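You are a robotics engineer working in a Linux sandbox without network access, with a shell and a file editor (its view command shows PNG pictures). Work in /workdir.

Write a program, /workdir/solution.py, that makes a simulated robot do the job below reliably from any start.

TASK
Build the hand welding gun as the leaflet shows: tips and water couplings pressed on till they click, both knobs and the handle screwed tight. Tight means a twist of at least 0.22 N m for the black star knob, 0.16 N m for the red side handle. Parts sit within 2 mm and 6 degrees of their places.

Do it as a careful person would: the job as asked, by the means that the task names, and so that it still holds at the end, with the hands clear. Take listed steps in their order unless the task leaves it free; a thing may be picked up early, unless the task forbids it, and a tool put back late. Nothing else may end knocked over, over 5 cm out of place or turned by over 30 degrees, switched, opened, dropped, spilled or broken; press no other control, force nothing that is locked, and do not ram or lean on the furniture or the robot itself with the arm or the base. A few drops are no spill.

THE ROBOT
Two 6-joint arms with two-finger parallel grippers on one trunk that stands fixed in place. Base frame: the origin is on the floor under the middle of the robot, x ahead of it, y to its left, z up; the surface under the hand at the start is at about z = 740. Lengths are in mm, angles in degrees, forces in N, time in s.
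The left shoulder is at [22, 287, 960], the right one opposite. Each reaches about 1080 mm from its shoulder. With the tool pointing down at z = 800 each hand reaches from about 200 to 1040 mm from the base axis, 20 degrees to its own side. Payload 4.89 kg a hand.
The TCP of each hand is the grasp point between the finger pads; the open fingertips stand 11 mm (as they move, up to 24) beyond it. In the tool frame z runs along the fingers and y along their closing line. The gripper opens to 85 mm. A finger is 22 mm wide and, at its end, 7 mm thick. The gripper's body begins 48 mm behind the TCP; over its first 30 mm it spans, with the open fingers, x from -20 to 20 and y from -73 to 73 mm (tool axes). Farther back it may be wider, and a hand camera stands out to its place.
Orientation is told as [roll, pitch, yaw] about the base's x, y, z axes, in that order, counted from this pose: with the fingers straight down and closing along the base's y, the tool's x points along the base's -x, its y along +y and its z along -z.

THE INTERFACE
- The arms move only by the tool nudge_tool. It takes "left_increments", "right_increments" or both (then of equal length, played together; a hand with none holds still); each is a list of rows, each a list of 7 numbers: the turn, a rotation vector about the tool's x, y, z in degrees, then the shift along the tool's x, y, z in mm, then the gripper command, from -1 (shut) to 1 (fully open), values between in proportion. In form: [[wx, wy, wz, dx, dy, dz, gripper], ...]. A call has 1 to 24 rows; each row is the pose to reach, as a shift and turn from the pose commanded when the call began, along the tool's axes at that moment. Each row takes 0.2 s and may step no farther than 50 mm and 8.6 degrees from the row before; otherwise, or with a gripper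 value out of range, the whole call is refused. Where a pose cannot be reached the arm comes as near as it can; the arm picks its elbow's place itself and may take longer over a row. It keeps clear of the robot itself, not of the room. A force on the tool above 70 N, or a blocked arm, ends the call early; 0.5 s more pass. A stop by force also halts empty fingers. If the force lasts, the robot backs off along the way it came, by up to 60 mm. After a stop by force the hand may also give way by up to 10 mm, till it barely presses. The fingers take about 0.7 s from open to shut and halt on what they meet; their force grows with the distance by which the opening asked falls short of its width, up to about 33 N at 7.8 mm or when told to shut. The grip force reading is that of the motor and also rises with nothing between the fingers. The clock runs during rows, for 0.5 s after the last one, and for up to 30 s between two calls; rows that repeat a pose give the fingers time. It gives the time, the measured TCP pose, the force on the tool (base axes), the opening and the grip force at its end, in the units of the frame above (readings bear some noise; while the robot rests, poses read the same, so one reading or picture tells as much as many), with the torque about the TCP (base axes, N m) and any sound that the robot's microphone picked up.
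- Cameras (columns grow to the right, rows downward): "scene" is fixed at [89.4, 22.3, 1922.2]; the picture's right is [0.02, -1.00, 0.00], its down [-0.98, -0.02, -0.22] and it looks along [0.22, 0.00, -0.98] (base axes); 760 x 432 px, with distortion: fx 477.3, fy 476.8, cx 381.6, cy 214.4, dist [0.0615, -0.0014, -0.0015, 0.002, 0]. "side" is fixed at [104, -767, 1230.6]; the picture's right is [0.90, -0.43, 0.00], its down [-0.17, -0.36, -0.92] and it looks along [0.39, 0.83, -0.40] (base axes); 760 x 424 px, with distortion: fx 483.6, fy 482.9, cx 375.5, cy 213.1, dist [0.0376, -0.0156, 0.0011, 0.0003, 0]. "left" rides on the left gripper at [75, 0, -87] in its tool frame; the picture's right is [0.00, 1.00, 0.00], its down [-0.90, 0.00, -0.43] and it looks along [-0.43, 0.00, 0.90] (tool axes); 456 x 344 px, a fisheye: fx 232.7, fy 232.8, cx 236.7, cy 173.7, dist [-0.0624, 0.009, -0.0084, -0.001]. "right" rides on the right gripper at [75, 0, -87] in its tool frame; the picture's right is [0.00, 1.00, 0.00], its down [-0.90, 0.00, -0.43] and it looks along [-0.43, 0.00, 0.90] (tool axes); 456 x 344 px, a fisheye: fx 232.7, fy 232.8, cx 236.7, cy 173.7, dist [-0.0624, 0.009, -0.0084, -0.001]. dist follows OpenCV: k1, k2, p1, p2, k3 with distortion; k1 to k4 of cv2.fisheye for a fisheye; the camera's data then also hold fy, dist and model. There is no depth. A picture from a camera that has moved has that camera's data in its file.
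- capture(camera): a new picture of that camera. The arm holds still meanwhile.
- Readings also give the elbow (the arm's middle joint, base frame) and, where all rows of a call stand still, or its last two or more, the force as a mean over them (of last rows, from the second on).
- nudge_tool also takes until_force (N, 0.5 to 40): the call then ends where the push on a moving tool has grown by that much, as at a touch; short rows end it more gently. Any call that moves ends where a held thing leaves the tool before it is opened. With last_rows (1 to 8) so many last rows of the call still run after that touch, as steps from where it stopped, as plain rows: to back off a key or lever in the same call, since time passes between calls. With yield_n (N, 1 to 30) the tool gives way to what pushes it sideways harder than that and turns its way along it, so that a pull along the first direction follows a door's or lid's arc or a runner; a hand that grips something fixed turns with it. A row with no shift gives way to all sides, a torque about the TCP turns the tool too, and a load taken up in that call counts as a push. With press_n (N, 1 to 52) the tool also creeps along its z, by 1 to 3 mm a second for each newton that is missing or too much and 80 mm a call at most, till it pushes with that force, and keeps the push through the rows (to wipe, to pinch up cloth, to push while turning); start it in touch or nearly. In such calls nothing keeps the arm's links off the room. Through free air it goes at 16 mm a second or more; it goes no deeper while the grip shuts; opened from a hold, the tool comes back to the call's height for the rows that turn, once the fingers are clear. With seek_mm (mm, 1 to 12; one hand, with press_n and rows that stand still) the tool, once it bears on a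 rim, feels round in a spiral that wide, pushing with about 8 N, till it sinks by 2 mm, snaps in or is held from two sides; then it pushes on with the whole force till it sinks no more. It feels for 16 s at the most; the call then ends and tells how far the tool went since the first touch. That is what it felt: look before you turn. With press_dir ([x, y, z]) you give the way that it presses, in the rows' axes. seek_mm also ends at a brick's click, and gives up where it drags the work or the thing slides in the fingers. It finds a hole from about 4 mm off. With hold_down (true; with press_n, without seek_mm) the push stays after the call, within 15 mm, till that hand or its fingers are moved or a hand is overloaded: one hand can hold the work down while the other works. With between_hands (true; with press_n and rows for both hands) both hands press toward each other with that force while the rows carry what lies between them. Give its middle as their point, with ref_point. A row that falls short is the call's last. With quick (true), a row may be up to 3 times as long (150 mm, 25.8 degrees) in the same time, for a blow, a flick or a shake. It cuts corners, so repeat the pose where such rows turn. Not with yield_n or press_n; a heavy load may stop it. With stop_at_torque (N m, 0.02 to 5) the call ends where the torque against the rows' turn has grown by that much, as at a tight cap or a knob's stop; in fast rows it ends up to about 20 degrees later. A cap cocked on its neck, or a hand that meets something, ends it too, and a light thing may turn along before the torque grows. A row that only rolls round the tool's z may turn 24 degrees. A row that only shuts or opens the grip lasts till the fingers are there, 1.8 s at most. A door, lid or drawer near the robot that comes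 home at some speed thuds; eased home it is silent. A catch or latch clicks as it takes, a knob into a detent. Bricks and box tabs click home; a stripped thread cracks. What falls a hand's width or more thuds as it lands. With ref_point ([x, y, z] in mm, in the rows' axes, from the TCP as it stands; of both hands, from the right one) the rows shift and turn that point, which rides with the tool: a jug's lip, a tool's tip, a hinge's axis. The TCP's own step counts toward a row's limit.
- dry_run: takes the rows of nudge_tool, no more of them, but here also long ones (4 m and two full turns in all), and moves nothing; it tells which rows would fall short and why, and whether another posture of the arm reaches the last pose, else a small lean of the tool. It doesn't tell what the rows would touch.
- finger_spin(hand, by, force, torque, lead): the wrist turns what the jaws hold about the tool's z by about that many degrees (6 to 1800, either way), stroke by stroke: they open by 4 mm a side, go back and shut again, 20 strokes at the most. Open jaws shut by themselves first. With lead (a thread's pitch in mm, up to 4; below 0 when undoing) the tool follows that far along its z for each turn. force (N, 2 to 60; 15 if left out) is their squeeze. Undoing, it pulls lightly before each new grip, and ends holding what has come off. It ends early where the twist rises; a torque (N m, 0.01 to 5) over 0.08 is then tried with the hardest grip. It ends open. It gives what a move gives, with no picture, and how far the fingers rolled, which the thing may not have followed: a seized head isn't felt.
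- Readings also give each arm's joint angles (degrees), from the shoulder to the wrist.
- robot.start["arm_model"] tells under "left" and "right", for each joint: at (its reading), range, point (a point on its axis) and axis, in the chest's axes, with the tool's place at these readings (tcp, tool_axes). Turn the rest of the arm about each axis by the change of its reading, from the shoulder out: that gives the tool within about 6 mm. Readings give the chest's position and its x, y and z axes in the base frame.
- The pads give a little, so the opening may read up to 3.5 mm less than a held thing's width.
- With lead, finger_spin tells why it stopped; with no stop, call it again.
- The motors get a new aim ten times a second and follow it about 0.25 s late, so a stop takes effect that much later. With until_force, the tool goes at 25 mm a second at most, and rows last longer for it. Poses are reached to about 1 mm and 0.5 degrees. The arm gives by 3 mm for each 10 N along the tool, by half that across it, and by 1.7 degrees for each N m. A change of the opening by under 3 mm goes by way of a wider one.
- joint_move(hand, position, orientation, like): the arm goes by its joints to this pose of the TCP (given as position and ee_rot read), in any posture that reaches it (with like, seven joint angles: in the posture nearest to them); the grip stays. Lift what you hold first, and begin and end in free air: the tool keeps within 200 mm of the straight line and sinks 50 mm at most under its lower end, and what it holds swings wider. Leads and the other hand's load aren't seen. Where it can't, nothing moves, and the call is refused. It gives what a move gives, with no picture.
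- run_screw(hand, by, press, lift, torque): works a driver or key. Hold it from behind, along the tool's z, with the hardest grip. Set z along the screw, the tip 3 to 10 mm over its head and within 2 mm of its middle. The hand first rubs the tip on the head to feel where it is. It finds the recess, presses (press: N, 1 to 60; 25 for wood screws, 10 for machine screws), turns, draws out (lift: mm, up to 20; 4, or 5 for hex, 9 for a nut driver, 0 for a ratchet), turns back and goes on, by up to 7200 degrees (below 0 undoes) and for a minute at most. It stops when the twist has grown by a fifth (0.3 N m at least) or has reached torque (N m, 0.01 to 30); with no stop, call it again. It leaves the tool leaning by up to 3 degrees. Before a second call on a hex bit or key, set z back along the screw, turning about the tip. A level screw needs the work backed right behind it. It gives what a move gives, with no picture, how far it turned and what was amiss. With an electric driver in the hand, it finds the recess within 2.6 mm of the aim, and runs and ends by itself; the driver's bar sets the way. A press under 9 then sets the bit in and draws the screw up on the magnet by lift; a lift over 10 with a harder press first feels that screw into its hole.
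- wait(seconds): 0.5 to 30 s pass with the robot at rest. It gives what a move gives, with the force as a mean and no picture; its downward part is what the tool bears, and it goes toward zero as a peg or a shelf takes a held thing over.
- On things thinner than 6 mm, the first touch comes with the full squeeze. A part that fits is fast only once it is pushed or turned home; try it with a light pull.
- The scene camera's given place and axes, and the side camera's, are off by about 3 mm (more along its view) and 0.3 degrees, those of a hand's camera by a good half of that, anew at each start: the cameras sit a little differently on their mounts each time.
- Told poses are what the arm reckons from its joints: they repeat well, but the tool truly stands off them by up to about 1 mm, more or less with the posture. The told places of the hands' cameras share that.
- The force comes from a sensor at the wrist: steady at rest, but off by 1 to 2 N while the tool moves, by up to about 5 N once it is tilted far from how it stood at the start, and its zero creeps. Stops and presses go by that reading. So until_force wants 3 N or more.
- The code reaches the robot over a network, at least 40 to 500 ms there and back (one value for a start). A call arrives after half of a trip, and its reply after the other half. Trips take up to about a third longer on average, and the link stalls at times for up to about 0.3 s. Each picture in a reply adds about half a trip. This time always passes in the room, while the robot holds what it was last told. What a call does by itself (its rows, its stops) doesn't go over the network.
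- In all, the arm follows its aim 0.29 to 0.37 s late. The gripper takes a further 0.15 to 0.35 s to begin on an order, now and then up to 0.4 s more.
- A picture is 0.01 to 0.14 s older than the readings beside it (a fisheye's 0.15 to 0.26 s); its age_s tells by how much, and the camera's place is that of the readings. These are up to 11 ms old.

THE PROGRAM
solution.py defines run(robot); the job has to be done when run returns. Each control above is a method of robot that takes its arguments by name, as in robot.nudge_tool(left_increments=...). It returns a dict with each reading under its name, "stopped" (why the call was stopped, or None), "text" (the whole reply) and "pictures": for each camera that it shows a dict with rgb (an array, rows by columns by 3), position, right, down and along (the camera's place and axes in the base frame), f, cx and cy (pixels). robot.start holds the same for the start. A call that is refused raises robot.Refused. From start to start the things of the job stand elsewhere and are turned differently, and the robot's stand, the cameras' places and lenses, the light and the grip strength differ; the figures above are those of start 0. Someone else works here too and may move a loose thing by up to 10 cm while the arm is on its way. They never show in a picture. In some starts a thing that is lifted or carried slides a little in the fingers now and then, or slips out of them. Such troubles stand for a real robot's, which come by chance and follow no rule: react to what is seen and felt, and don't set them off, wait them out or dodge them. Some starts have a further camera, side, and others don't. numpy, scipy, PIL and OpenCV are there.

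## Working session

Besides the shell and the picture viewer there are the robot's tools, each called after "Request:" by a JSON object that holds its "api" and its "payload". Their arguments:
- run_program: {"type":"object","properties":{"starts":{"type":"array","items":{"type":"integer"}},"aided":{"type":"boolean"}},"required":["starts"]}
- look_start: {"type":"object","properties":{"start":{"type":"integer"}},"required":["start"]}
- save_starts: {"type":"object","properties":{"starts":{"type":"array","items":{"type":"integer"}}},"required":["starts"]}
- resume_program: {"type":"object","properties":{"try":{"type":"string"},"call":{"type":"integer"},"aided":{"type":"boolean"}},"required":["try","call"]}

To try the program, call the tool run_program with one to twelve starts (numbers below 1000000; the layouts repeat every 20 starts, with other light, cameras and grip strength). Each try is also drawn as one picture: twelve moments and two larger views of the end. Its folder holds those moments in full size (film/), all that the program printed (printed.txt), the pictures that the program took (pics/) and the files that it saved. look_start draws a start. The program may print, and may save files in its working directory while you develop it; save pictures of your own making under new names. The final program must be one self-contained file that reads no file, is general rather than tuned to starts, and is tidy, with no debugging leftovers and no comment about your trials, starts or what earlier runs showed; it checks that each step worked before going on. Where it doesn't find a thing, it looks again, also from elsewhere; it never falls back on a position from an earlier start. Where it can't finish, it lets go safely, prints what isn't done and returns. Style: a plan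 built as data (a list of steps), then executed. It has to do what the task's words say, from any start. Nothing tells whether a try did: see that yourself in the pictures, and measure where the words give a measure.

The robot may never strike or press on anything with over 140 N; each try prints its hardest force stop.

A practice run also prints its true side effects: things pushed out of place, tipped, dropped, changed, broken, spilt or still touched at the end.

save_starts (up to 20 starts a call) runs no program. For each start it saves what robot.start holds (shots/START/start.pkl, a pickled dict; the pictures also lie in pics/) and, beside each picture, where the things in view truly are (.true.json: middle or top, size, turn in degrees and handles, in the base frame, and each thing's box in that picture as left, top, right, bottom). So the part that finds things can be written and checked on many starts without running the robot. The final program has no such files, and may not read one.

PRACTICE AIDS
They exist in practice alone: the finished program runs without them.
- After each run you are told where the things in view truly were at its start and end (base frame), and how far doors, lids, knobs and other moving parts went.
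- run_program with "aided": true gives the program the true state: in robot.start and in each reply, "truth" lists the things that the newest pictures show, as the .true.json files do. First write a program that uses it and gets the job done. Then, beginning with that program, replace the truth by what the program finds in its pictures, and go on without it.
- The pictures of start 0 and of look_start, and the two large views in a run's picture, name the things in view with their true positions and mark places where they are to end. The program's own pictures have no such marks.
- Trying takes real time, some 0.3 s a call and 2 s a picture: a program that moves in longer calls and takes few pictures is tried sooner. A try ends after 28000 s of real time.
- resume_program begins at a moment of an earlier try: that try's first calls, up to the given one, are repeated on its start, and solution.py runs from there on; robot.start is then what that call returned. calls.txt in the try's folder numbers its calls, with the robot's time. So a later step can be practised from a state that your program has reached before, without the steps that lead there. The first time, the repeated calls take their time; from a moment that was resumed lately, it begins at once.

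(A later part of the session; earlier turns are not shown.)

Request:
{"api": "run_program", "payload": {"starts": [124,125,126,127,128,129,130,131,132,133,134,135]}}

```text
start 124: the program ran to its end; ended at 1453 s after 592 calls; force stops 0; side effects: none; picture: runs/029_start124/film.png
truly, at the start (base frame, mm): flanged bush middle [565.0, 60.0, 750.0], turned 36.0 degrees; short copper arm middle [360.0, 482.0, 748.0], turned -88.0 degrees; long copper arm middle [288.0, 410.0, 760.0], turned -84.0 degrees; air cylinder middle [596.0, 580.0, 759.0], turned 13.0 degrees; clevis pin middle [343.0, -35.0, 758.0], turned -173.0 degrees; clevis pin middle [297.0, 13.0, 758.0], turned -78.0 degrees; copper shunt middle [472.0, 436.0, 747.0], turned -126.0 degrees; steel collar middle [621.0, -87.0, 746.0], turned 144.0 degrees; steel collar middle [323.0, -163.0, 746.0], turned 101.0 degrees; nylon spacer middle [356.0, -119.0, 753.0], turned 24.0 degrees; nylon spacer middle [542.0, 8.0, 753.0], turned -110.0 degrees; nylon spacer middle [620.0, 33.0, 753.0], turned -68.0 degrees; yellow side plate middle [553.0, -240.0, 758.0], turned 84.0 degrees; copper gun tip middle [285.0, 131.0, 756.0], turned -90.0 degrees; copper gun tip middle [285.0, 87.0, 756.0], turned -90.0 degrees; black star knob middle [277.0, -269.0, 751.0], turned -133.0 degrees
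truly, at the end (base frame, mm): flanged bush middle [495.0, 170.0, 786.0], turned 65.0 degrees; short copper arm middle [394.0, 130.0, 790.0], turned -90.0 degrees; long copper arm middle [490.0, 152.0, 802.0], turned -90.0 degrees; air cylinder middle [429.0, 253.0, 805.0], turned -90.0 degrees; clevis pin middle [494.0, 253.0, 804.0], turned -93.0 degrees; clevis pin middle [365.0, 253.0, 804.0], turned -107.0 degrees; copper shunt middle [467.0, 111.0, 805.0], turned -90.0 degrees; steel collar middle [495.0, 129.0, 818.0], turned 160.0 degrees; steel collar middle [438.0, 129.0, 818.0], turned 131.0 degrees; nylon spacer middle [385.0, 205.0, 811.0], turned 54.0 degrees; nylon spacer middle [385.0, 155.0, 811.0], turned -110.0 degrees; nylon spacer middle [495.0, 170.0, 811.0], turned -52.0 degrees; yellow side plate middle [440.0, 167.0, 842.0], turned -90.0 degrees; copper gun tip middle [467.0, 51.0, 790.0], turned 90.0 degrees; copper gun tip middle [413.0, 51.0, 790.0], turned 90.0 degrees; black star knob middle [385.0, 155.0, 839.0], turned -136.0 degrees
The gun is built.

start 125: the program ran to its end; ended at 1404 s after 505 calls; force stops 0; side effects: none; picture: runs/029_start125/film.png
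truly, at the start (base frame, mm): flanged bush middle [587.0, -405.0, 750.0], turned 42.0 degrees; short copper arm middle [524.0, 424.0, 748.0], turned -68.0 degrees; long copper arm middle [383.0, 353.0, 760.0], turned -85.0 degrees; air cylinder middle [630.0, 366.0, 759.0], turned 171.0 degrees; clevis pin middle [459.0, -104.0, 758.0], turned 8.0 degrees; clevis pin middle [504.0, -89.0, 758.0], turned -166.0 degrees; copper shunt middle [771.0, 508.0, 747.0], turned -47.0 degrees; steel collar middle [483.0, -425.0, 746.0], turned -53.0 degrees; steel collar middle [382.0, -85.0, 746.0], turned 56.0 degrees; nylon spacer middle [424.0, -368.0, 753.0], turned 51.0 degrees; nylon spacer middle [740.0, -230.0, 753.0], turned 127.0 degrees; nylon spacer middle [665.0, -4.0, 753.0], turned 13.0 degrees; yellow side plate middle [535.0, -297.0, 758.0], turned -86.0 degrees; copper gun tip middle [385.0, 32.0, 756.0], turned -90.0 degrees; copper gun tip middle [385.0, -12.0, 756.0], turned -90.0 degrees; black star knob middle [392.0, -173.0, 751.0], turned 38.0 degrees
truly, at the end (base frame, mm): flanged bush middle [595.0, 70.0, 786.0], turned 84.0 degrees; short copper arm middle [494.0, 30.0, 790.0], turned -90.0 degrees; long copper arm middle [590.0, 52.0, 802.0], turned -90.0 degrees; air cylinder middle [530.0, 153.0, 805.0], turned -90.0 degrees; clevis pin middle [465.0, 153.0, 804.0], turned 37.0 degrees; clevis pin middle [595.0, 153.0, 804.0], turned -136.0 degrees; copper shunt middle [567.0, 11.0, 805.0], turned -90.0 degrees; steel collar middle [538.0, 29.0, 818.0], turned -7.0 degrees; steel collar middle [595.0, 30.0, 818.0], turned 86.0 degrees; nylon spacer middle [595.0, 70.0, 811.0], turned 95.0 degrees; nylon spacer middle [485.0, 105.0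, 811.0], turned 156.0 degrees; nylon spacer middle [485.0, 55.0, 811.0], turned 29.0 degrees; yellow side plate middle [540.0, 67.0, 842.0], turned -90.0 degrees; copper gun tip middle [514.0, -49.0, 790.0], turned -90.0 degrees; copper gun tip middle [567.0, -49.0, 790.0], turned -90.0 degrees; black star knob middle [485.0, 55.0, 839.0], turned -2.0 degrees
The gun is built.

start 126: the program ran to its end; ended at 1360 s after 540 calls; force stops 0; side effects: none; picture: runs/029_start126/film.png
truly, at the start (base frame, mm): flanged bush middle [289.0, -260.0, 750.0], turned 6.0 degrees; short copper arm middle [389.0, 450.0, 748.0], turned -91.0 degrees; long copper arm middle [297.0, 477.0, 760.0], turned -86.0 degrees; air cylinder middle [478.0, 474.0, 759.0], turned 151.0 degrees; clevis pin middle [360.0, -217.0, 758.0], turned 143.0 degrees; clevis pin middle [582.0, -88.0, 758.0], turned 52.0 degrees; copper shunt middle [654.0, 447.0, 747.0], turned -167.0 degrees; steel collar middle [442.0, -73.0, 746.0], turned -15.0 degrees; steel collar middle [313.0, 232.0, 746.0], turned 122.0 degrees; nylon spacer middle [641.0, -132.0, 753.0], turned -163.0 degrees; nylon spacer middle [493.0, -77.0, 753.0], turned 31.0 degrees; nylon spacer middle [310.0, -199.0, 753.0], turned 11.0 degrees; yellow side plate middle [475.0, -273.0, 758.0], turned -90.0 degrees; copper gun tip middle [285.0, 31.0, 756.0], turned -90.0 degrees; copper gun tip middle [285.0, -13.0, 756.0], turned -90.0 degrees; black star knob middle [443.0, -401.0, 751.0], turned -38.0 degrees
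truly, at the end (base frame, mm): flanged bush middle [495.0, 70.0, 786.0], turned 40.0 degrees; short copper arm middle [394.0, 30.0, 790.0], turned -90.0 degrees; long copper arm middle [490.0, 53.0, 802.0], turned -90.0 degrees; air cylinder middle [430.0, 153.0, 805.0], turned -90.0 degrees; clevis pin middle [365.0, 153.0, 804.0], turned 34.0 degrees; clevis pin middle [495.0, 153.0, 804.0], turned 10.0 degrees; copper shunt middle [467.0, 11.0, 805.0], turned -90.0 degrees; steel collar middle [438.0, 29.0, 818.0], turned 1.0 degrees; steel collar middle [495.0, 30.0, 818.0], turned 95.0 degrees; nylon spacer middle [385.0, 105.0, 811.0], turned -149.0 degrees; nylon spacer middle [385.0, 55.0, 811.0], turned -3.0 degrees; nylon spacer middle [495.0, 70.0, 811.0], turned 43.0 degrees; yellow side plate middle [440.0, 67.0, 842.0], turned -90.0 degrees; copper gun tip middle [414.0, -49.0, 790.0], turned -90.0 degrees; copper gun tip middle [466.0, -48.0, 790.0], turned -90.0 degrees; black star knob middle [385.0, 55.0, 839.0], turned -60.0 degrees
The gun is built.

start 127: the program ran to its end; ended at 1241 s after 514 calls; force stops 0; side effects: none; picture: runs/029_start127/film.png
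truly, at the start (base frame, mm): flanged bush middle [335.0, -81.0, 750.0], turned -65.0 degrees; short copper arm middle [418.0, 564.0, 748.0], turned -91.0 degrees; long copper arm middle [333.0, 464.0, 760.0], turned -91.0 degrees; air cylinder middle [472.0, 541.0, 759.0], turned -180.0 degrees; clevis pin middle [622.0, 128.0, 758.0], turned -15.0 degrees; clevis pin middle [686.0, 188.0, 758.0], turned 121.0 degrees; copper shunt middle [618.0, 473.0, 747.0], turned -134.0 degrees; steel collar middle [307.0, 263.0, 746.0], turned 43.0 degrees; steel collar middle [386.0, -272.0, 746.0], turned 127.0 degrees; nylon spacer middle [359.0, -27.0, 753.0], turned 58.0 degrees; nylon spacer middle [643.0, 87.0, 753.0], turned -42.0 degrees; nylon spacer middle [353.0, 78.0, 753.0], turned 37.0 degrees; yellow side plate middle [710.0, -153.0, 758.0], turned 124.0 degrees; copper gun tip middle [335.0, 181.0, 756.0], turned -90.0 degrees; copper gun tip middle [335.0, 137.0, 756.0], turned -90.0 degrees; black star knob middle [457.0, -178.0, 751.0], turned -25.0 degrees
truly, at the end (base frame, mm): flanged bush middle [545.0, 220.0, 786.0], turned -19.0 degrees; short copper arm middle [444.0, 180.0, 790.0], turned -90.0 degrees; long copper arm middle [540.0, 202.0, 802.0], turned -90.0 degrees; air cylinder middle [480.0, 303.0, 805.0], turned -90.0 degrees; clevis pin middle [415.0, 303.0, 804.0], turned -1.0 degrees; clevis pin middle [545.0, 303.0, 804.0], turned 136.0 degrees; copper shunt middle [517.0, 161.0, 805.0], turned -90.0 degrees; steel collar middle [545.0, 179.0, 818.0], turned 28.0 degrees; steel collar middle [488.0, 179.0, 818.0], turned 157.0 degrees; nylon spacer middle [435.0, 205.0, 811.0], turned 88.0 degrees; nylon spacer middle [435.0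, 255.0, 811.0], turned -27.0 degrees; nylon spacer middle [545.0, 220.0, 811.0], turned 67.0 degrees; yellow side plate middle [490.0, 217.0, 842.0], turned -90.0 degrees; copper gun tip middle [465.0, 101.0, 790.0], turned -90.0 degrees; copper gun tip middle [517.0, 101.0, 790.0], turned -90.0 degrees; black star knob middle [435.0, 205.0, 839.0], turned -4.0 degrees
The gun is built.

start 128: the program ran to its end; ended at 1328 s after 575 calls; force stops 0; side effects: none; picture: runs/029_start128/film.png
truly, at the start (base frame, mm): flanged bush middle [399.0, 70.0, 750.0], turned 111.0 degrees; short copper arm middle [420.0, 574.0, 748.0], turned -76.0 degrees; long copper arm middle [335.0, 513.0, 760.0], turned -92.0 degrees; air cylinder middle [548.0, 532.0, 759.0], turned -178.0 degrees; clevis pin middle [608.0, 186.0, 758.0], turned 81.0 degrees; clevis pin middle [321.0, 54.0, 758.0], turned -155.0 degrees; copper shunt middle [654.0, 626.0, 747.0], turned -173.0 degrees; steel collar middle [376.0, 347.0, 746.0], turned 177.0 degrees; steel collar middle [375.0, -206.0, 746.0], turned 2.0 degrees; nylon spacer middle [273.0, 26.0, 753.0], turned 179.0 degrees; nylon spacer middle [480.0, 77.0, 753.0], turned -75.0 degrees; nylon spacer middle [380.0, -123.0, 753.0], turned -103.0 degrees; yellow side plate middle [527.0, -124.0, 758.0], turned 97.0 degrees; copper gun tip middle [335.0, 181.0, 756.0], turned -90.0 degrees; copper gun tip middle [335.0, 137.0, 756.0], turned -90.0 degrees; black star knob middle [388.0, -65.0, 751.0], turned -98.0 degrees
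truly, at the end (base frame, mm): flanged bush middle [545.0, 220.0, 786.0], turned 146.0 degrees; short copper arm middle [444.0, 180.0, 790.0], turned -90.0 degrees; long copper arm middle [540.0, 202.0, 802.0], turned -90.0 degrees; air cylinder middle [480.0, 303.0, 805.0], turned -90.0 degrees; clevis pin middle [415.0, 303.0, 804.0], turned 102.0 degrees; clevis pin middle [546.0, 303.0, 804.0], turned -110.0 degrees; copper shunt middle [516.0, 161.0, 805.0], turned -91.0 degrees; steel collar middle [488.0, 179.0, 818.0], turned 124.0 degrees; steel collar middle [545.0, 179.0, 818.0], turned 32.0 degrees; nylon spacer middle [545.0, 220.0, 811.0], turned -166.0 degrees; nylon spacer middle [435.0, 205.0, 811.0], turned -60.0 degrees; nylon spacer middle [435.0, 255.0, 811.0], turned -58.0 degrees; yellow side plate middle [490.0, 217.0, 842.0], turned -90.0 degrees; copper gun tip middle [464.0, 101.0, 790.0], turned -89.0 degrees; copper gun tip middle [517.0, 101.0, 790.0], turned -90.0 degrees; black star knob middle [545.0, 220.0, 839.0], turned -145.0 degrees
The gun is built.

start 129: the program ran to its end; ended at 1512 s after 598 calls; force stops 0; side effects: none; picture: runs/029_start129/film.png
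truly, at the start (base frame, mm): flanged bush middle [436.0, -208.0, 750.0], turned -113.0 degrees; short copper arm middle [584.0, 521.0, 748.0], turned -90.0 degrees; long copper arm middle [478.0, 512.0, 760.0], turned -105.0 degrees; air cylinder middle [648.0, 644.0, 759.0], turned 1.0 degrees; clevis pin middle [794.0, 140.0, 758.0], turned 89.0 degrees; clevis pin middle [778.0, -157.0, 758.0], turned -170.0 degrees; copper shunt middle [843.0, 568.0, 747.0], turned -69.0 degrees; steel collar middle [541.0, -9.0, 746.0], turned 63.0 degrees; steel collar middle [484.0, 22.0, 746.0], turned 173.0 degrees; nylon spacer middle [644.0, 19.0, 753.0], turned -133.0 degrees; nylon spacer middle [501.0, 275.0, 753.0], turned 105.0 degrees; nylon spacer middle [523.0, 199.0, 753.0], turned -161.0 degrees; yellow side plate middle [678.0, -249.0, 758.0], turned 89.0 degrees; copper gun tip middle [485.0, 131.0, 756.0], turned -90.0 degrees; copper gun tip middle [485.0, 87.0, 756.0], turned -90.0 degrees; black star knob middle [488.0, -35.0, 751.0], turned -41.0 degrees
truly, at the end (base frame, mm): flanged bush middle [695.0, 170.0, 786.0], turned -79.0 degrees; short copper arm middle [594.0, 130.0, 790.0], turned -90.0 degrees; long copper arm middle [690.0, 152.0, 802.0], turned -90.0 degrees; air cylinder middle [630.0, 253.0, 805.0], turned -90.0 degrees; clevis pin middle [565.0, 253.0, 804.0], turned 89.0 degrees; clevis pin middle [695.0, 253.0, 804.0], turned -142.0 degrees; copper shunt middle [667.0, 111.0, 805.0], turned -90.0 degrees; steel collar middle [695.0, 129.0, 818.0], turned 77.0 degrees; steel collar middle [638.0, 129.0, 818.0], turned 172.0 degrees; nylon spacer middle [585.0, 155.0, 811.0], turned -119.0 degrees; nylon spacer middle [695.0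, 170.0, 811.0], turned 135.0 degrees; nylon spacer middle [585.0, 205.0, 811.0], turned -131.0 degrees; yellow side plate middle [640.0, 167.0, 842.0], turned -90.0 degrees; copper gun tip middle [614.0, 51.0, 790.0], turned -90.0 degrees; copper gun tip middle [666.0, 51.0, 790.0], turned -90.0 degrees; black star knob middle [695.0, 170.0, 839.0], turned -86.0 degrees
The gun is built.

start 130: the program ran to its end; ended at 1574 s after 557 calls; force stops 0; side effects: none; picture: runs/029_start130/film.png
truly, at the start (base frame, mm): flanged bush middle [311.0, 77.0, 750.0], turned -36.0 degrees; short copper arm middle [413.0, 535.0, 748.0], turned -81.0 degrees; long copper arm middle [318.0, 570.0, 760.0], turned -91.0 degrees; air cylinder middle [616.0, 416.0, 759.0], turned 32.0 degrees; clevis pin middle [304.0, -34.0, 758.0], turned 54.0 degrees; clevis pin middle [657.0, -62.0, 758.0], turned 146.0 degrees; copper shunt middle [775.0, 551.0, 747.0], turned -97.0 degrees; steel collar middle [449.0, 59.0, 746.0], turned 176.0 degrees; steel collar middle [300.0, -117.0, 746.0], turned -97.0 degrees; nylon spacer middle [350.0, -229.0, 753.0], turned 97.0 degrees; nylon spacer middle [656.0, 193.0, 753.0], turned -171.0 degrees; nylon spacer middle [373.0, 46.0, 753.0], turned 66.0 degrees; yellow side plate middle [468.0, -89.0, 758.0], turned -35.0 degrees; copper gun tip middle [335.0, 181.0, 756.0], turned -90.0 degrees; copper gun tip middle [335.0, 137.0, 756.0], turned -90.0 degrees; black star knob middle [588.0, -183.0, 751.0], turned 105.0 degrees
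truly, at the end (base frame, mm): flanged bush middle [545.0, 220.0, 786.0], turned -4.0 degrees; short copper arm middle [444.0, 180.0, 790.0], turned -90.0 degrees; long copper arm middle [540.0, 202.0, 802.0], turned -90.0 degrees; air cylinder middle [480.0, 303.0, 805.0], turned -90.0 degrees; clevis pin middle [545.0, 303.0, 804.0], turned 101.0 degrees; clevis pin middle [415.0, 303.0, 804.0], turned 169.0 degrees; copper shunt middle [516.0, 161.0, 805.0], turned -91.0 degrees; steel collar middle [488.0, 179.0, 818.0], turned -170.0 degrees; steel collar middle [545.0, 179.0, 818.0], turned -67.0 degrees; nylon spacer middle [545.0, 220.0, 811.0], turned 134.0 degrees; nylon spacer middle [435.0, 255.0, 811.0], turned -170.0 degrees; nylon spacer middle [435.0, 205.0, 811.0], turned 97.0 degrees; yellow side plate middle [490.0, 217.0, 842.0], turned -90.0 degrees; copper gun tip middle [464.0, 101.0, 790.0], turned 90.0 degrees; copper gun tip middle [516.0, 101.0, 790.0], turned -90.0 degrees; black star knob middle [435.0, 205.0, 839.0], turned 115.0 degrees
The gun is built.

start 131: the program ran to its end; ended at 1309 s after 486 calls; force stops 0; side effects: none; picture: runs/029_start131/film.png
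truly, at the start (base frame, mm): flanged bush middle [411.0, 65.0, 750.0], turned 31.0 degrees; short copper arm middle [478.0, 552.0, 748.0], turned -71.0 degrees; long copper arm middle [329.0, 563.0, 760.0], turned -102.0 degrees; air cylinder middle [327.0, 332.0, 759.0], turned -45.0 degrees; clevis pin middle [485.0, -64.0, 758.0], turned 101.0 degrees; clevis pin middle [360.0, 91.0, 758.0], turned 18.0 degrees; copper shunt middle [636.0, 621.0, 747.0], turned 15.0 degrees; steel collar middle [555.0, 73.0, 746.0], turned 25.0 degrees; steel collar middle [514.0, 61.0, 746.0], turned 177.0 degrees; nylon spacer middle [340.0, 37.0, 753.0], turned -118.0 degrees; nylon spacer middle [362.0, -109.0, 753.0], turned 135.0 degrees; nylon spacer middle [703.0, -20.0, 753.0], turned -54.0 degrees; yellow side plate middle [507.0, -236.0, 758.0], turned 150.0 degrees; copper gun tip middle [335.0, 181.0, 756.0], turned -90.0 degrees; copper gun tip middle [335.0, 137.0, 756.0], turned -90.0 degrees; black star knob middle [580.0, -96.0, 751.0], turned -127.0 degrees
truly, at the end (base frame, mm): flanged bush middle [545.0, 220.0, 786.0], turned 60.0 degrees; short copper arm middle [444.0, 181.0, 790.0], turned -90.0 degrees; long copper arm middle [540.0, 202.0, 802.0], turned -90.0 degrees; air cylinder middle [480.0, 303.0, 805.0], turned -90.0 degrees; clevis pin middle [545.0, 303.0, 804.0], turned 145.0 degrees; clevis pin middle [415.0, 303.0, 804.0], turned 49.0 degrees; copper shunt middle [516.0, 160.0, 805.0], turned -90.0 degrees; steel collar middle [545.0, 179.0, 818.0], turned -5.0 degrees; steel collar middle [488.0, 179.0, 818.0], turned 162.0 degrees; nylon spacer middle [435.0, 255.0, 811.0], turned -88.0 degrees; nylon spacer middle [545.0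, 220.0, 811.0], turned -180.0 degrees; nylon spacer middle [435.0, 205.0, 811.0], turned -41.0 degrees; yellow side plate middle [490.0, 217.0, 842.0], turned -90.0 degrees; copper gun tip middle [464.0, 101.0, 790.0], turned -90.0 degrees; copper gun tip middle [517.0, 101.0, 790.0], turned -90.0 degrees; black star knob middle [435.0, 205.0, 839.0], turned -123.0 degrees
The gun is built.

start 132: the program ran to its end; ended at 1421 s after 566 calls; force stops 0; side effects: none; picture: runs/029_start132/film.png
truly, at the start (base frame, mm): flanged bush middle [354.0, -342.0, 750.0], turned -168.0 degrees; short copper arm middle [491.0, 426.0, 748.0], turned -97.0 degrees; long copper arm middle [394.0, 437.0, 760.0], turned -78.0 degrees; air cylinder middle [591.0, 424.0, 759.0], turned -167.0 degrees; clevis pin middle [395.0, -35.0, 758.0], turned -140.0 degrees; clevis pin middle [456.0, -56.0, 758.0], turned 138.0 degrees; copper shunt middle [739.0, 582.0, 747.0], turned -40.0 degrees; steel collar middle [489.0, -157.0, 746.0], turned 92.0 degrees; steel collar middle [340.0, 154.0, 746.0], turned 172.0 degrees; nylon spacer middle [731.0, -91.0, 753.0], turned -131.0 degrees; nylon spacer middle [394.0, 221.0, 753.0], turned -171.0 degrees; nylon spacer middle [694.0, 33.0, 753.0], turned 47.0 degrees; yellow side plate middle [602.0, -207.0, 758.0], turned -88.0 degrees; copper gun tip middle [385.0, 82.0, 756.0], turned -90.0 degrees; copper gun tip middle [384.0, 38.0, 756.0], turned -90.0 degrees; black star knob middle [454.0, -259.0, 751.0], turned -57.0 degrees
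truly, at the end (base frame, mm): flanged bush middle [595.0, 120.0, 786.0], turned -122.0 degrees; short copper arm middle [494.0, 80.0, 790.0], turned -90.0 degrees; long copper arm middle [590.0, 102.0, 802.0], turned -90.0 degrees; air cylinder middle [529.0, 203.0, 805.0], turned -90.0 degrees; clevis pin middle [465.0, 203.0, 804.0], turned -101.0 degrees; clevis pin middle [594.0, 204.0, 804.0], turned 168.0 degrees; copper shunt middle [567.0, 61.0, 805.0], turned -90.0 degrees; steel collar middle [595.0, 79.0, 818.0], turned 121.0 degrees; steel collar middle [538.0, 79.0, 818.0], turned 172.0 degrees; nylon spacer middle [595.0, 120.0, 811.0], turned -115.0 degrees; nylon spacer middle [485.0, 105.0, 811.0], turned 174.0 degrees; nylon spacer middle [485.0, 155.0, 811.0], turned 46.0 degrees; yellow side plate middle [540.0, 117.0, 842.0], turned -90.0 degrees; copper gun tip middle [514.0, 1.0, 790.0], turned -90.0 degrees; copper gun tip middle [567.0, 1.0, 790.0], turned -89.0 degrees; black star knob middle [595.0, 120.0, 839.0], turned -150.0 degrees
The gun is built.

start 133: the program ran to its end; ended at 1190 s after 498 calls; force stops 0; side effects: none; picture: runs/029_start133/film.png
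truly, at the start (base frame, mm): flanged bush middle [374.0, -77.0, 750.0], turned -93.0 degrees; short copper arm middle [438.0, 463.0, 748.0], turned -97.0 degrees; long copper arm middle [335.0, 414.0, 760.0], turned -78.0 degrees; air cylinder middle [522.0, 476.0, 759.0], turned 16.0 degrees; clevis pin middle [634.0, 239.0, 758.0], turned 79.0 degrees; clevis pin middle [450.0, -47.0, 758.0], turned -33.0 degrees; copper shunt middle [721.0, 527.0, 747.0], turned 49.0 degrees; steel collar middle [602.0, 100.0, 746.0], turned 75.0 degrees; steel collar middle [301.0, -13.0, 746.0], turned 134.0 degrees; nylon spacer middle [619.0, -29.0, 753.0], turned 127.0 degrees; nylon spacer middle [401.0, -9.0, 753.0], turned -157.0 degrees; nylon spacer middle [415.0, -342.0, 753.0], turned -143.0 degrees; yellow side plate middle [597.0, -185.0, 758.0], turned -65.0 degrees; copper gun tip middle [335.0, 82.0, 756.0], turned -90.0 degrees; copper gun tip middle [334.0, 38.0, 756.0], turned -90.0 degrees; black star knob middle [312.0, -165.0, 751.0], turned 179.0 degrees
truly, at the end (base frame, mm): flanged bush middle [545.0, 120.0, 786.0], turned -63.0 degrees; short copper arm middle [443.0, 81.0, 790.0], turned -90.0 degrees; long copper arm middle [540.0, 102.0, 802.0], turned -90.0 degrees; air cylinder middle [480.0, 203.0, 805.0], turned -90.0 degrees; clevis pin middle [415.0, 203.0, 804.0], turned 49.0 degrees; clevis pin middle [546.0, 203.0, 804.0], turned -3.0 degrees; copper shunt middle [516.0, 61.0, 805.0], turned -90.0 degrees; steel collar middle [488.0, 79.0, 818.0], turned 0.0 degrees; steel collar middle [545.0, 79.0, 818.0], turned 164.0 degrees; nylon spacer middle [435.0, 155.0, 811.0], turned 141.0 degrees; nylon spacer middle [435.0, 105.0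, 811.0], turned -121.0 degrees; nylon spacer middle [545.0, 120.0, 811.0], turned -109.0 degrees; yellow side plate middle [490.0, 117.0, 842.0], turned -90.0 degrees; copper gun tip middle [463.0, 1.0, 790.0], turned -90.0 degrees; copper gun tip middle [516.0, 1.0, 790.0], turned -90.0 degrees; black star knob middle [545.0, 120.0, 839.0], turned 157.0 degrees
The gun is built.

start 134: the program ran to its end; ended at 1240 s after 512 calls; force stops 0; side effects: none; picture: runs/029_start134/film.png
truly, at the start (base frame, mm): flanged bush middle [260.0, -193.0, 750.0], turned 179.0 degrees; short copper arm middle [393.0, 595.0, 748.0], turned -94.0 degrees; long copper arm middle [325.0, 642.0, 760.0], turned -92.0 degrees; air cylinder middle [485.0, 592.0, 759.0], turned -177.0 degrees; clevis pin middle [557.0, 138.0, 758.0], turned -171.0 degrees; clevis pin middle [418.0, 90.0, 758.0], turned 42.0 degrees; copper shunt middle [568.0, 783.0, 747.0], turned 68.0 degrees; steel collar middle [303.0, 76.0, 746.0], turned -162.0 degrees; steel collar middle [260.0, -22.0, 746.0], turned 134.0 degrees; nylon spacer middle [574.0, 253.0, 753.0], turned -155.0 degrees; nylon spacer middle [475.0, -46.0, 753.0], turned -103.0 degrees; nylon spacer middle [594.0, 71.0, 753.0], turned -92.0 degrees; yellow side plate middle [589.0, -108.0, 758.0], turned 174.0 degrees; copper gun tip middle [285.0, 231.0, 756.0], turned -90.0 degrees; copper gun tip middle [285.0, 187.0, 756.0], turned -90.0 degrees; black star knob middle [403.0, -80.0, 751.0], turned 3.0 degrees
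truly, at the end (base frame, mm): flanged bush middle [495.0, 270.0, 786.0], turned -121.0 degrees; short copper arm middle [394.0, 230.0, 790.0], turned -90.0 degrees; long copper arm middle [490.0, 252.0, 802.0], turned -90.0 degrees; air cylinder middle [430.0, 353.0, 805.0], turned -90.0 degrees; clevis pin middle [365.0, 353.0, 804.0], turned -142.0 degrees; clevis pin middle [496.0, 353.0, 804.0], turned 116.0 degrees; copper shunt middle [466.0, 210.0, 805.0], turned -90.0 degrees; steel collar middle [495.0, 229.0, 818.0], turned -132.0 degrees; steel collar middle [438.0, 229.0, 818.0], turned 179.0 degrees; nylon spacer middle [385.0, 305.0, 811.0], turned -169.0 degrees; nylon spacer middle [495.0, 270.0, 811.0], turned -58.0 degrees; nylon spacer middle [385.0, 255.0, 811.0], turned -77.0 degrees; yellow side plate middle [440.0, 267.0, 842.0], turned -90.0 degrees; copper gun tip middle [466.0, 151.0, 790.0], turned 90.0 degrees; copper gun tip middle [414.0, 151.0, 790.0], turned 90.0 degrees; black star knob middle [495.0, 270.0, 839.0], turned -26.0 degrees
The gun is built.

start 135: the program ran to its end; ended at 1157 s after 360 calls; force stops 0; side effects: none; picture: runs/029_start135/film.png
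truly, at the start (base frame, mm): flanged bush middle [655.0, -263.0, 750.0], turned -16.0 degrees; short copper arm middle [667.0, 617.0, 748.0], turned -114.0 degrees; long copper arm middle [567.0, 595.0, 760.0], turned -93.0 degrees; air cylinder middle [785.0, 661.0, 759.0], turned 153.0 degrees; clevis pin middle [605.0, -292.0, 758.0], turned -26.0 degrees; clevis pin middle [589.0, 204.0, 758.0], turned 77.0 degrees; copper shunt middle [918.0, 516.0, 747.0], turned 119.0 degrees; steel collar middle [609.0, -6.0, 746.0], turned -31.0 degrees; steel collar middle [546.0, 280.0, 746.0], turned 125.0 degrees; nylon spacer middle [810.0, 82.0, 753.0], turned -107.0 degrees; nylon spacer middle [857.0, -87.0, 753.0], turned 16.0 degrees; nylon spacer middle [628.0, -214.0, 753.0], turned -18.0 degrees; yellow side plate middle [754.0, -207.0, 758.0], turned -9.0 degrees; copper gun tip middle [535.0, 181.0, 756.0], turned -90.0 degrees; copper gun tip middle [535.0, 137.0, 756.0], turned -90.0 degrees; black star knob middle [783.0, -60.0, 751.0], turned -178.0 degrees
truly, at the end (base frame, mm): flanged bush middle [745.0, 220.0, 786.0], turned 32.0 degrees; short copper arm middle [644.0, 180.0, 790.0], turned -90.0 degrees; long copper arm middle [740.0, 202.0, 802.0], turned -90.0 degrees; air cylinder middle [680.0, 303.0, 805.0], turned -90.0 degrees; clevis pin middle [745.0, 303.0, 804.0], turned 19.0 degrees; clevis pin middle [615.0, 303.0, 804.0], turned 77.0 degrees; copper shunt middle [717.0, 161.0, 805.0], turned -90.0 degrees; steel collar middle [636.0, 87.0, 746.0], turned -35.0 degrees; steel collar middle [745.0, 179.0, 818.0], turned 109.0 degrees; nylon spacer middle [810.0, 82.0, 753.0], turned -107.0 degrees; nylon spacer middle [857.0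, -87.0, 753.0], turned 16.0 degrees; nylon spacer middle [628.0, -214.0, 753.0], turned -18.0 degrees; yellow side plate middle [754.0, -207.0, 758.0], turned -9.0 degrees; copper gun tip middle [535.0, 181.0, 756.0], turned -90.0 degrees; copper gun tip middle [535.0, 137.0, 756.0], turned -90.0 degrees; black star knob middle [783.0, -60.0, 751.0], turned -178.0 degrees
Stopped: the steel collar cannot be gripped where it lies. Not done: collar on the bus bar's stud; spacer on the pivot; spacer on the plain stud; spacer on the threaded stud; side plate on the spacers; knob on the pivot; knob on the threaded stud; tip on the long arm; tip on the short arm; side handle; red coupling; blue coupling
```

```bash
cd /workdir/dev; W=170 python3 rr.py 29 | head -120
```

```text
##### 029_start124
[short arm ] uncovering star knob; wL1/0 c(1,z1.0,m0.24) H c(1,z1.0,m0.28) wL1/0 c(0,z1.0,m0.44) H
[clevis pin] wL0/0 c(1,z1.0,m0.24) H !v57:stopped in row 8 (left hand): held thing l; F v60(352,22,z0.0,m0.17) wL0/0 c(1,z1.0,m0.26) H
[clevis pin] detour inf True; wL2/0 c(0,z0.0,m0.22) H !v68:pin has turned in fingers; !v68:stopped in row 20 (left hand): held thing ; F v71(400,-14,z0.0,m0.13) detour in

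##### 029_start125

##### 029_start126
[knob on th] wL0/0 c(2,z1.0,m0.34) !v96:knob is not between fingers; wL0/0 c(116,z0.0,m0.11) wL0/0 c(0,z1.0,m0.31) H

##### 029_start127
[short arm ] uncovering star knob; wL0/0 c(1,z1.0,m0.31) H c(1,z1.0,m0.36) wL1/0 c(0,z1.0,m0.42) H
[blue coupl] detour 17.78 False; wR18/60 c(1,z0.0,m0.23) H

##### 029_start128
[shunt on i] wL1/0 c(0,z1.0,m0.37) H !v89:stopped in row 11 (left hand): held thing ; F v92(662,530,z1.0,m0.28) wL1/0 c(0,z1.0,m0.41) H

##### 029_start129
[knob on th] wL0/0 c(3,z1.0,m0.39) H !v107:stopped in row 13 (left hand): held thing ; F v137(488,-86,z0.6,m0.24) wL0/0 c(1,z1.0,m0.38) H

##### 029_start130
[tip on the] wL3/0 c(1,z0.0,m0.22) H !v112:stopped in row 10 (left hand): held thing ; F v115(381,125,z0.0,m0.39) detour 23.5 True; wL4/0 c(1,z0.0,m0.36) H c(1,z0.0,m0.35
[red coupli] wL1/0 c(0,z1.0,m0.22) H !v133:red coupling has left fingers; F v136(478,38,z1.0,m0.23) wL2/0 c(2,z1.0,m0.22) H

##### 029_start131

##### 029_start132
[knob on th] wL0/0 c(2,z1.0,m0.32) H !v105:knob has left fingers; F v108(456,-259,z1.0,m0.27) wL0/0 c(1,z1.0,m0.35) H
[tip on the] wR4/0 c(1,z0.0,m0.17) H !v121:stopped in row 9 (right hand): held thing ; F v124(650,-14,z0.0,m0.33) wR3/0 c(1,z0.0,m0.20) H

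##### 029_start133

##### 029_start134
[short arm ] wL0/0 c(0,z1.0,m0.45) !v40:short arm is not between fingers; wL1/0 c(112,z1.0,m0.22) wL0/0 c(0,z1.0,m0.46) H

##### 029_start135
[collar on ] wL0/0 c(67,z1.0,m0.33) !v74:no way to take hold; wL0/0 c(1,z1.0,m0.44) H
[collar on ] detour inf False; dragging [-47.63 -27.5; wL12/15 c(0,z1.0,m0.32) !v80:no way to take hold; detour inf False; !v80:steel collar cannot be gripped where it li
```

```bash
cd /workdir; awk '/== collar on the bus/,0' runs/029_start135/log.txt | grep -v "^  #\|^  view" | cut -c1-200 | head -120
```

```text
== collar on the bus bar's stud
detour inf False
dragging [-47.63 -27.5    0.  ]
way steel collar left 11.55 3.0 6.83 1.73 15.0 25.6
close look steel collar (array([ 0.3 , -0.16,  0.  ]), array([0., 0., 1.]), 0.0, np.float32(0.31593814))
TROUBLE no way to take hold
detour inf False
TROUBLE the steel collar cannot be gripped where it lies
refound steel collar [634.4   86.76 745.9 ] [0. 0. 1.] 0.28
detour inf False
TROUBLE the steel collar cannot be gripped where it lies
refound steel collar [634.39  86.91 745.9 ] [0. 0. 1.] 0.33
detour inf False
TROUBLE the steel collar cannot be gripped where it lies
refound steel collar [634.43  86.81 745.9 ] [0. 0. 1.] 0.28
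detour inf False
TROUBLE the steel collar cannot be gripped where it lies
refound steel collar [634.43  86.75 745.9 ] [0. 0. 1.] 0.28
detour inf False
TROUBLE the steel collar cannot be gripped where it lies
refound steel collar [634.33  86.98 745.9 ] [0. 0. 1.] 0.3
detour inf False
TROUBLE the steel collar cannot be gripped where it lies
refound steel collar [634.77  86.99 745.9 ] [0. 0. 1.] 0.28
detour inf False
TROUBLE the steel collar cannot be gripped where it lies
refound steel collar [634.29  87.19 745.9 ] [0. 0. 1.] 0.27
detour inf False
dragging [-47.63 -27.5    0.  ]
way steel collar left 11.56 3.0 6.83 1.73 15.0 25.6
close look steel collar (array([ 0.33, -0.31,  0.  ]), array([0., 0., 1.]), 0.0, np.float32(0.30434358))
TROUBLE no way to take hold
detour inf False
TROUBLE the steel collar cannot be gripped where it lies
refound steel collar [634.55  87.06 745.9 ] [0. 0. 1.] 0.31
detour inf False
TROUBLE the steel collar cannot be gripped where it lies
refound steel collar [634.29  86.92 745.9 ] [0. 0. 1.] 0.26
detour inf False
dragging [-47.63 -27.5    0.  ]
way steel collar left 11.47 3.0 6.74 1.73 15.0 25.6
close look steel collar (array([0.15, 0.34, 0.  ]), array([0., 0., 1.]), 0.0, np.float32(0.22478198))
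TROUBLE no way to take hold
detour inf False
TROUBLE the steel collar cannot be gripped where it lies
refound steel collar [634.37  86.81 745.9 ] [0. 0. 1.] 0.28
detour inf False
TROUBLE the steel collar cannot be gripped where it lies
```

```bash
cd /workdir; awk '/== collar on the long/,/== collar on the bus/' runs/029_start135/log.txt | cut -c1-200 | head -60; grep "^found" runs/029_start135/log.txt | cut -c1-100; cd dev; cat sv.py; python3 sv.py 29:135 3 1.2 70 71 72 73 80 82
```

```text
== collar on the long arm's stud
way steel collar left 0.14 0.0 0.1 0.03 0.0 35.6
  #236 t=457.0 l p=[608.5  -5.5 817. ] r=[0.1, -0.1, 44.8] F=[ 0.3 -0.5  0.4] T=[0.08 0.05 0.04] w=85.1 g=0.0
  view 71
close look steel collar (array([18.06, 64.53,  0.  ]), array([0., 0., 1.]), 0.0, np.float32(0.3338679))
  #238 t=463.8 l p=[608.8  -5.9 909.6] r=[0.0, 0.3, -110.0] F=[ 0.3 -0.3 -0.1] T=[0.06 0.05 0.01] w=85.1 g=0.0
  view 72
  #240 t=468.6 l p=[608.9  -5.8 909.8] r=[0.1, -0.1, -0.2] F=[-0.2 -0.3  0.2] T=[ 0.05 -0.03  0.03] w=85.1 g=0.0
  view 73
  #242 t=473.4 l p=[609.   -5.8 909.9] r=[-0.1, 0.0, 109.9] F=[-0.1 -0.2  0.2] T=[ 0.05 -0.03  0.02] w=85.1 g=0.1
  view 74
second look steel collar (array([25.56, 92.9 ,  0.  ]), array([0., 0., 1.]), 0.0, np.float32(0.27906123))
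TROUBLE no way to take hold
  #244 t=475.4 l p=[609.   -5.8 910. ] r=[-0.1, 0.0, 109.9] F=[-0.1 -0.3  0. ] T=[ 0.07 -0.03  0.02] w=85.1 g=0.0
way steel collar left 0.24 0.0 0.19 0.04 0.0 35.6
  #247 t=480.3 l p=[543.  279.4 816.5] r=[0.0, 0.1, 75.0] F=[ 0.2 -0.1  0.3] T=[0.05 0.02 0.03] w=85.1 g=0.0
  view 75
close look steel collar (array([0.85, 0.5 , 0.  ]), array([0., 0., 1.]), 0.0, np.float32(0.4375444))
  #251 t=484.6 l p=[544.2 279.9 777.1] r=[0.0, 0.1, 75.1] F=[-0.5 -0.1  0.3] T=[ 0.03 -0.07  0.03] w=35.5 g=0.0
  #252 t=486.1 l p=[544. 280. 767.] r=[0.0, 0.1, 75.1] F=[-0.2  0.   0.5] T=[ 0.03 -0.04  0.04] w=35.5 g=0.0
  view 76
between [-0.1  -0.17  0.  ] 0.66
  #254 t=487.9 l p=[544.1 280.  767.1] r=[0.0, 0.1, 75.1] F=[ 0.  -0.2  0.3] T=[0.04 0.   0.05] w=19.6 g=39.3
held steel collar [-1.0, 0.0, 0.0, -0.5416, 0.0, 1.0, 0.0, 0.0, 0.0, 0.0, -1.0, 27.0991]
  #255 t=489.7 l p=[544.2 279.7 791.9] r=[0.0, 0.1, 75.1] F=[-0.3 -0.6 -0.4] T=[ 0.11 -0.05  0.03] w=19.6 g=40.0
  view 77
gauge [ 0.46  1.11  0.   -0.    0.    0.01] 0.76 [ 0.18  1.12  0.4  -0.    0.    0.01] 0.77
  #257 t=493.4 l p=[743.8 177.6 855.4] r=[0.0, -0.1, 60.1] F=[ 0.1 -0.1  0. ] T=[0.02 0.03 0.03] w=19.6 g=40.2
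  view 78
gauge [-0.82 -0.12 -0.   -0.   -0.    0.01] 0.63 [ 0.1  -0.18 -1.37 -0.    0.   -0.01] 0.64
jig [ 0.   -0.22  0.  ] 0.84
  #259 t=494.9 l p=[744.8 178.6 854.2] r=[0.0, -0.1, 60.1] F=[-0.4  0.   0.1] T=[-0.01 -0.05  0.04] w=19.6 g=40.0
  #260 t=496.8 l p=[744.7 178.4 838.9] r=[0.1, -0.1, 60.1] F=[ 0.3 -0.4  1.2] T=[0.06 0.04 0.04] w=19.6 g=39.5 stopped in row 6 (left hand): the force on the tool changed by as much as was asked; the 
landed [ 0.07  0.05 -0.  ]
centring 0.12
centring 0.12
centring 0.12
centring 0.12
  #261 t=498.2 l p=[744.7 178.4 839. ] r=[0.1, -0.1, 60.1] F=[ 0.1 -0.4  0.5] T=[0.07 0.01 0.03] w=35.5 g=0.1
  #262 t=500.0 l p=[744.7 178.6 894.2] r=[0.0, -0.1, 60.1] F=[-0.4 -0.6  0. ] T=[ 0.08 -0.07  0.02] w=35.5 g=0.1
  view 79
placed [ 0.08 -0.05  0.  ] -0.0 0.81
== collar on the bus bar's stud
found leaflet [998.78 196.4  872.5 ] -11.71 1.0 0.32
found tray [533.69 159.7  745.75] 0.16 1.0 0.32
found rack [729.87   4.97 753.5 ] -0.01 1.0 0.29
found side plate [ 754.33 -207.17  758.25] -9.35 1.0 0.38
found long arm [564.69 595.33 760.  ] -92.75 1.0 0.28
found short arm [666.29 617.07 747.9 ] -113.83 1.0 0.26
found air cylinder [783.   660.48 759.65] -117.19 1.0 0.24
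found shunt [915.7  515.31 747.  ] 119.01 1.0 0.24
found clevis pin [ 605.44 -292.65  758.  ] 0.0 1.0 0.28
found star knob [783.36 -59.61 751.  ] 2.42 1.0 0.28
found tip [533.95 137.46 756.  ] -179.92 0.0 0.27
found star knob [598.99 -96.58 751.  ] -9.76 1.0 0.27
found steel collar [544.06 279.79 745.9 ] 0.0 1.0 0.27
found tip [533.96 181.56 756.  ] 0.37 0.0 0.26
found steel collar [608.7   -5.96 745.9 ] 0.0 1.0 0.26
found nylon spacer [ 628.36 -214.19  753.  ] 0.0 1.0 0.26
found red coupling [818.55 296.51 749.35] 174.01 0.0 0.23
found nylon spacer [809.26  82.03 753.  ] 0.0 1.0 0.22
found clevis pin [588.07 203.53 758.  ] 0.0 1.0 0.22
found nylon spacer [856.5  -87.17 753.  ] 0.0 1.0 0.22
found side handle [945.56 610.81 782.65] 0.0 1.0 0.21
found flanged bush [ 654.72 -263.67  750.5 ] 0.0 1.0 0.19
found blue coupling [719.88  54.72 760.5 ] 0.0 1.0 0.15
from lib import *
# sv.py run cols scale k...
run,cols,sc=sys.argv[1],int(sys.argv[2]),float(sys.argv[3]); ks=[]
for a in sys.argv[4:]:
    ks+=list(range(int(a.split('-')[0]),int(a.split('-')[1])+1)) if '-' in a else [int(a)]
ks=[k for k in ks if k<nviews(run)]
show([draw(lv(run,k),sc=sc) for k in ks],cols,labels=ks)
```

View /workdir/t.png

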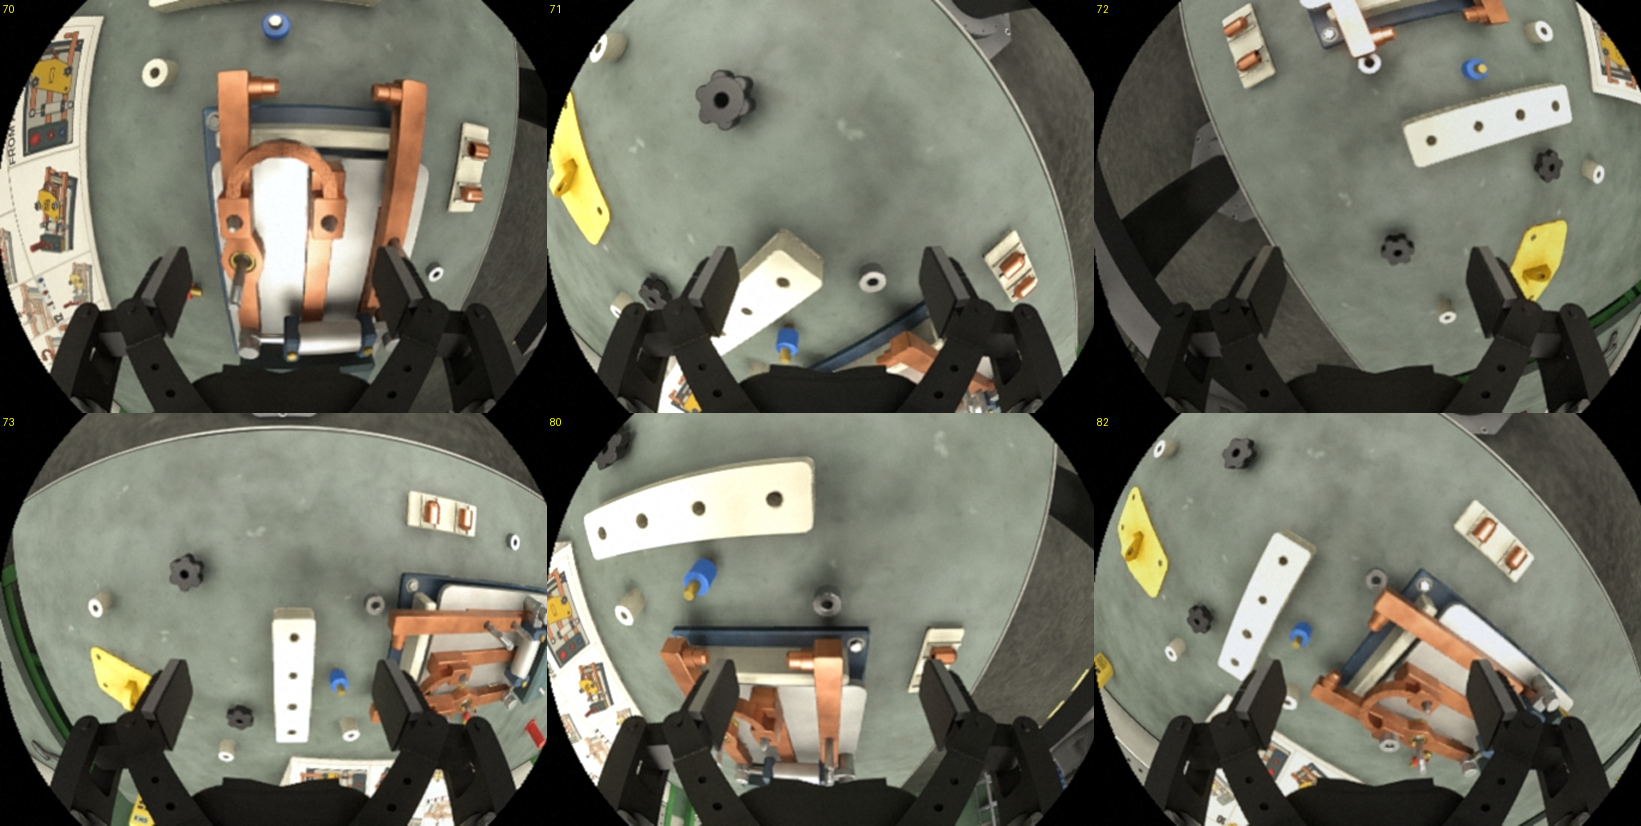

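```bash
cd /workdir/dev; cat mock.py; cat fake.py | head -60
```

```text
"""kinematic mock: checks the program's logic and planning, no vision"""
import lib,os
from lib import *
G=vars(lib)
KINDS={k.name:k for k in G.values() if isinstance(k,Kind)}
W=pickle.load(open('/workdir/dev/worlds.pkl','rb'))
LOG=[]
def log(*a): LOG.append(' '.join(str(np.round(x,1)) if isinstance(x,(float,np.ndarray)) else str(x) for x in a))
G['log']=log; G['six']=lambda *a:0
class Mock:
    class Refused(Exception): pass
    def __init__(s,k):
        s.start=pickle.load(open(f'/workdir/shots/{k%20}/start.pkl','rb')); s.state=dict(s.start); s.tool={}; s.rows=0; s.calls=0; s.hits=[]
        for side in ('left','right'):
            s.tool[side]=pose(s.start[side+'_position'],Rotation.from_euler('xyz',s.start[side+'_ee_rot'],degrees=True).as_matrix()@POINTING_DOWN)
    def reply(s,side,text='',stopped=None):
        s.calls+=1
        s.state[side+'_position']=s.tool[side][:3,3].copy(); s.state[side+'_ee_rot']=Rotation.from_matrix(s.tool[side][:3,:3]@POINTING_DOWN).as_euler('xyz',degrees=True)
        return dict(s.state,text=text,stopped=stopped)
    def nudge_tool(s,**k):
        side='left' if 'left_increments' in k else 'right'; rows=np.array(k[side+'_increments']); assert 1<=len(rows)<=24
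        arm=s.f.arms[side=='right']; last=np.eye(4); s.rows+=len(rows); t0=s.tool[side]
        for r in rows:
            p=pose(r[3:6],turn(r[:3])); d=inverse(last)@p; last=p
            assert np.linalg.norm(d[:3,3])<=50 and np.linalg.norm(turn_of(d))<=8.6,(d,)
            if not arm.solve(t0@p): s.hits.append(('unsolved',side,(t0@p)[:3,3].round(),round(lean_of(t0@p))))
        s.tool[side]=t0@last
        want=(rows[-1,6]+1)/2*85
        s.state[side+'_gripper_width']=max(want,s.width) if want<1 else want
        return s.reply(side,'heard: snap' if k.get('press_n',0)>=12 else '')
    def dry_run(s,**k):
        side='left' if 'left_increments' in k else 'right'; arm=s.f.arms[side=='right']; bad=False
        for r in np.array(k[side+'_increments']):
            t=s.tool[side]@pose(r[3:6],turn(r[:3])); fl=t[:3,3]-arm.hand*t[:3,2]
            o=fl-arm.base; r=np.hypot(*o[:2]); bad|=max(r-276,min(r-246,o[0]+.7*abs(o[1])-302))<0 or np.linalg.norm(fl[:2]-arm.base[:2]*(1,-1))<280
        return dict(text='would fall short' if bad else 'ok')
    def finger_spin(s,hand,**k):
        return s.reply(hand,'fingers rolled: 1110.0 strokes: 7','the twist at the wrist rose to the torque asked for')
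class MF(Fitter):
    def __init__(s,k,world=None):
        r=Mock(k); super().__init__(r,PLAN); r.f=s; s.r=r; r.width=0
        things=[Thing(KINDS[n],f.copy()) for n,f in (world or W[k])]
        s.jig=things[0]; s.fixed=[t for t in things[1:] if not t.kind.grips]; s.loose=[t for t in things if t.kind.grips]
        for arm in s.arms:
            tools=[hand_at((*s.jig.middle[:2]+(x,y),TABLE+150)+turn((0,0,yaw))@(15+3*pitch,0,0),yaw,pitch) for yaw,pitch,x,y in CALIBRATION]
            arm.jig=s.jig.frame if sum(bool(arm.solve(t)) for t in tools)>=4 else None
        s.active=s.arms[1]; s.use(s.arms[0]); s.gone=[]
    def check_on(s,thing,view): return True
    def look_over(s,thing,choose):
        way=super().look_over(thing,choose); s.r.width=way.hold.width; s.last=thing; return way
    def search(s,kind,near=None): raise AssertionError('search '+kind.name)
    def carry_out(s,task):
        for k in range(3):
            try: return s.mount(task)
            except Trouble as e:
                log('TROUBLE',e)
                if k==2 or s.lost: raise
    def lay(s,arm,b,task):
        if b.drop: log('detour drop',b.drop)
        return super().lay(arm,b,task)
    def gauge(s,arm,view): return 1
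    def is_seated(s,*a): return True
Arm.look=lambda s:None
G['refit']=lambda thing,*a:(thing.frame,0.8)
G['fit']=lambda shape,guess,*a:(guess,0.8)
def brief():
    o=[]
    for l in LOG:
        w=l.split()
        if l.startswith('way'):
            n=[float(x) for x in w[-6:]]
            if n[0]>4 or w[-7]=='right': o.append(f"{' '.join(w[1:-7])[:9]}:{w[-7][0]}{n[0]:.0f}/l{n[4]:.0f}")
        elif l.startswith(('TROUBLE','detour','dragging','uncover')): o.append(l[:70])
        elif l.startswith('out of'): o.append('OOR')
    LOG.clear(); return '; '.join(o)
def whole(k):
    t0=time.time(); f=MF(k); slow=[]
    try:
        for task in PLAN[:int(os.environ.get('N',20))]:
            t1=time.time(); f.carry_out(task)
            if time.time()-t1>15: slow.append((task.name[:12],round(time.time()-t1)))
        res='OK'
    except Trouble as e: res=f'FAILED {task.name} {e}'
    except Exception:
        import traceback; res=f'CRASH {task.name} '+traceback.format_exc()[-600:]
    print(k,res,f'{time.time()-t0:.0f}s rows {f.r.rows}',slow,brief(),'UNSOLVED' if f.r.hits else '',len(f.r.hits),f.r.hits[:2],flush=True)
if __name__=='__main__':
    import multiprocessing as mp
    ks=[int(a) for a in sys.argv[1:]] or list({k%20:k for k in W}.values())
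    with mp.Pool(2) as p: p.map(whole,ks,1)
from lib import *
class FakeRobot:
    class Refused(Exception): pass
    def __init__(s,k=0): s.start=pickle.load(open(f'/workdir/shots/{k}/start.pkl','rb'))
```

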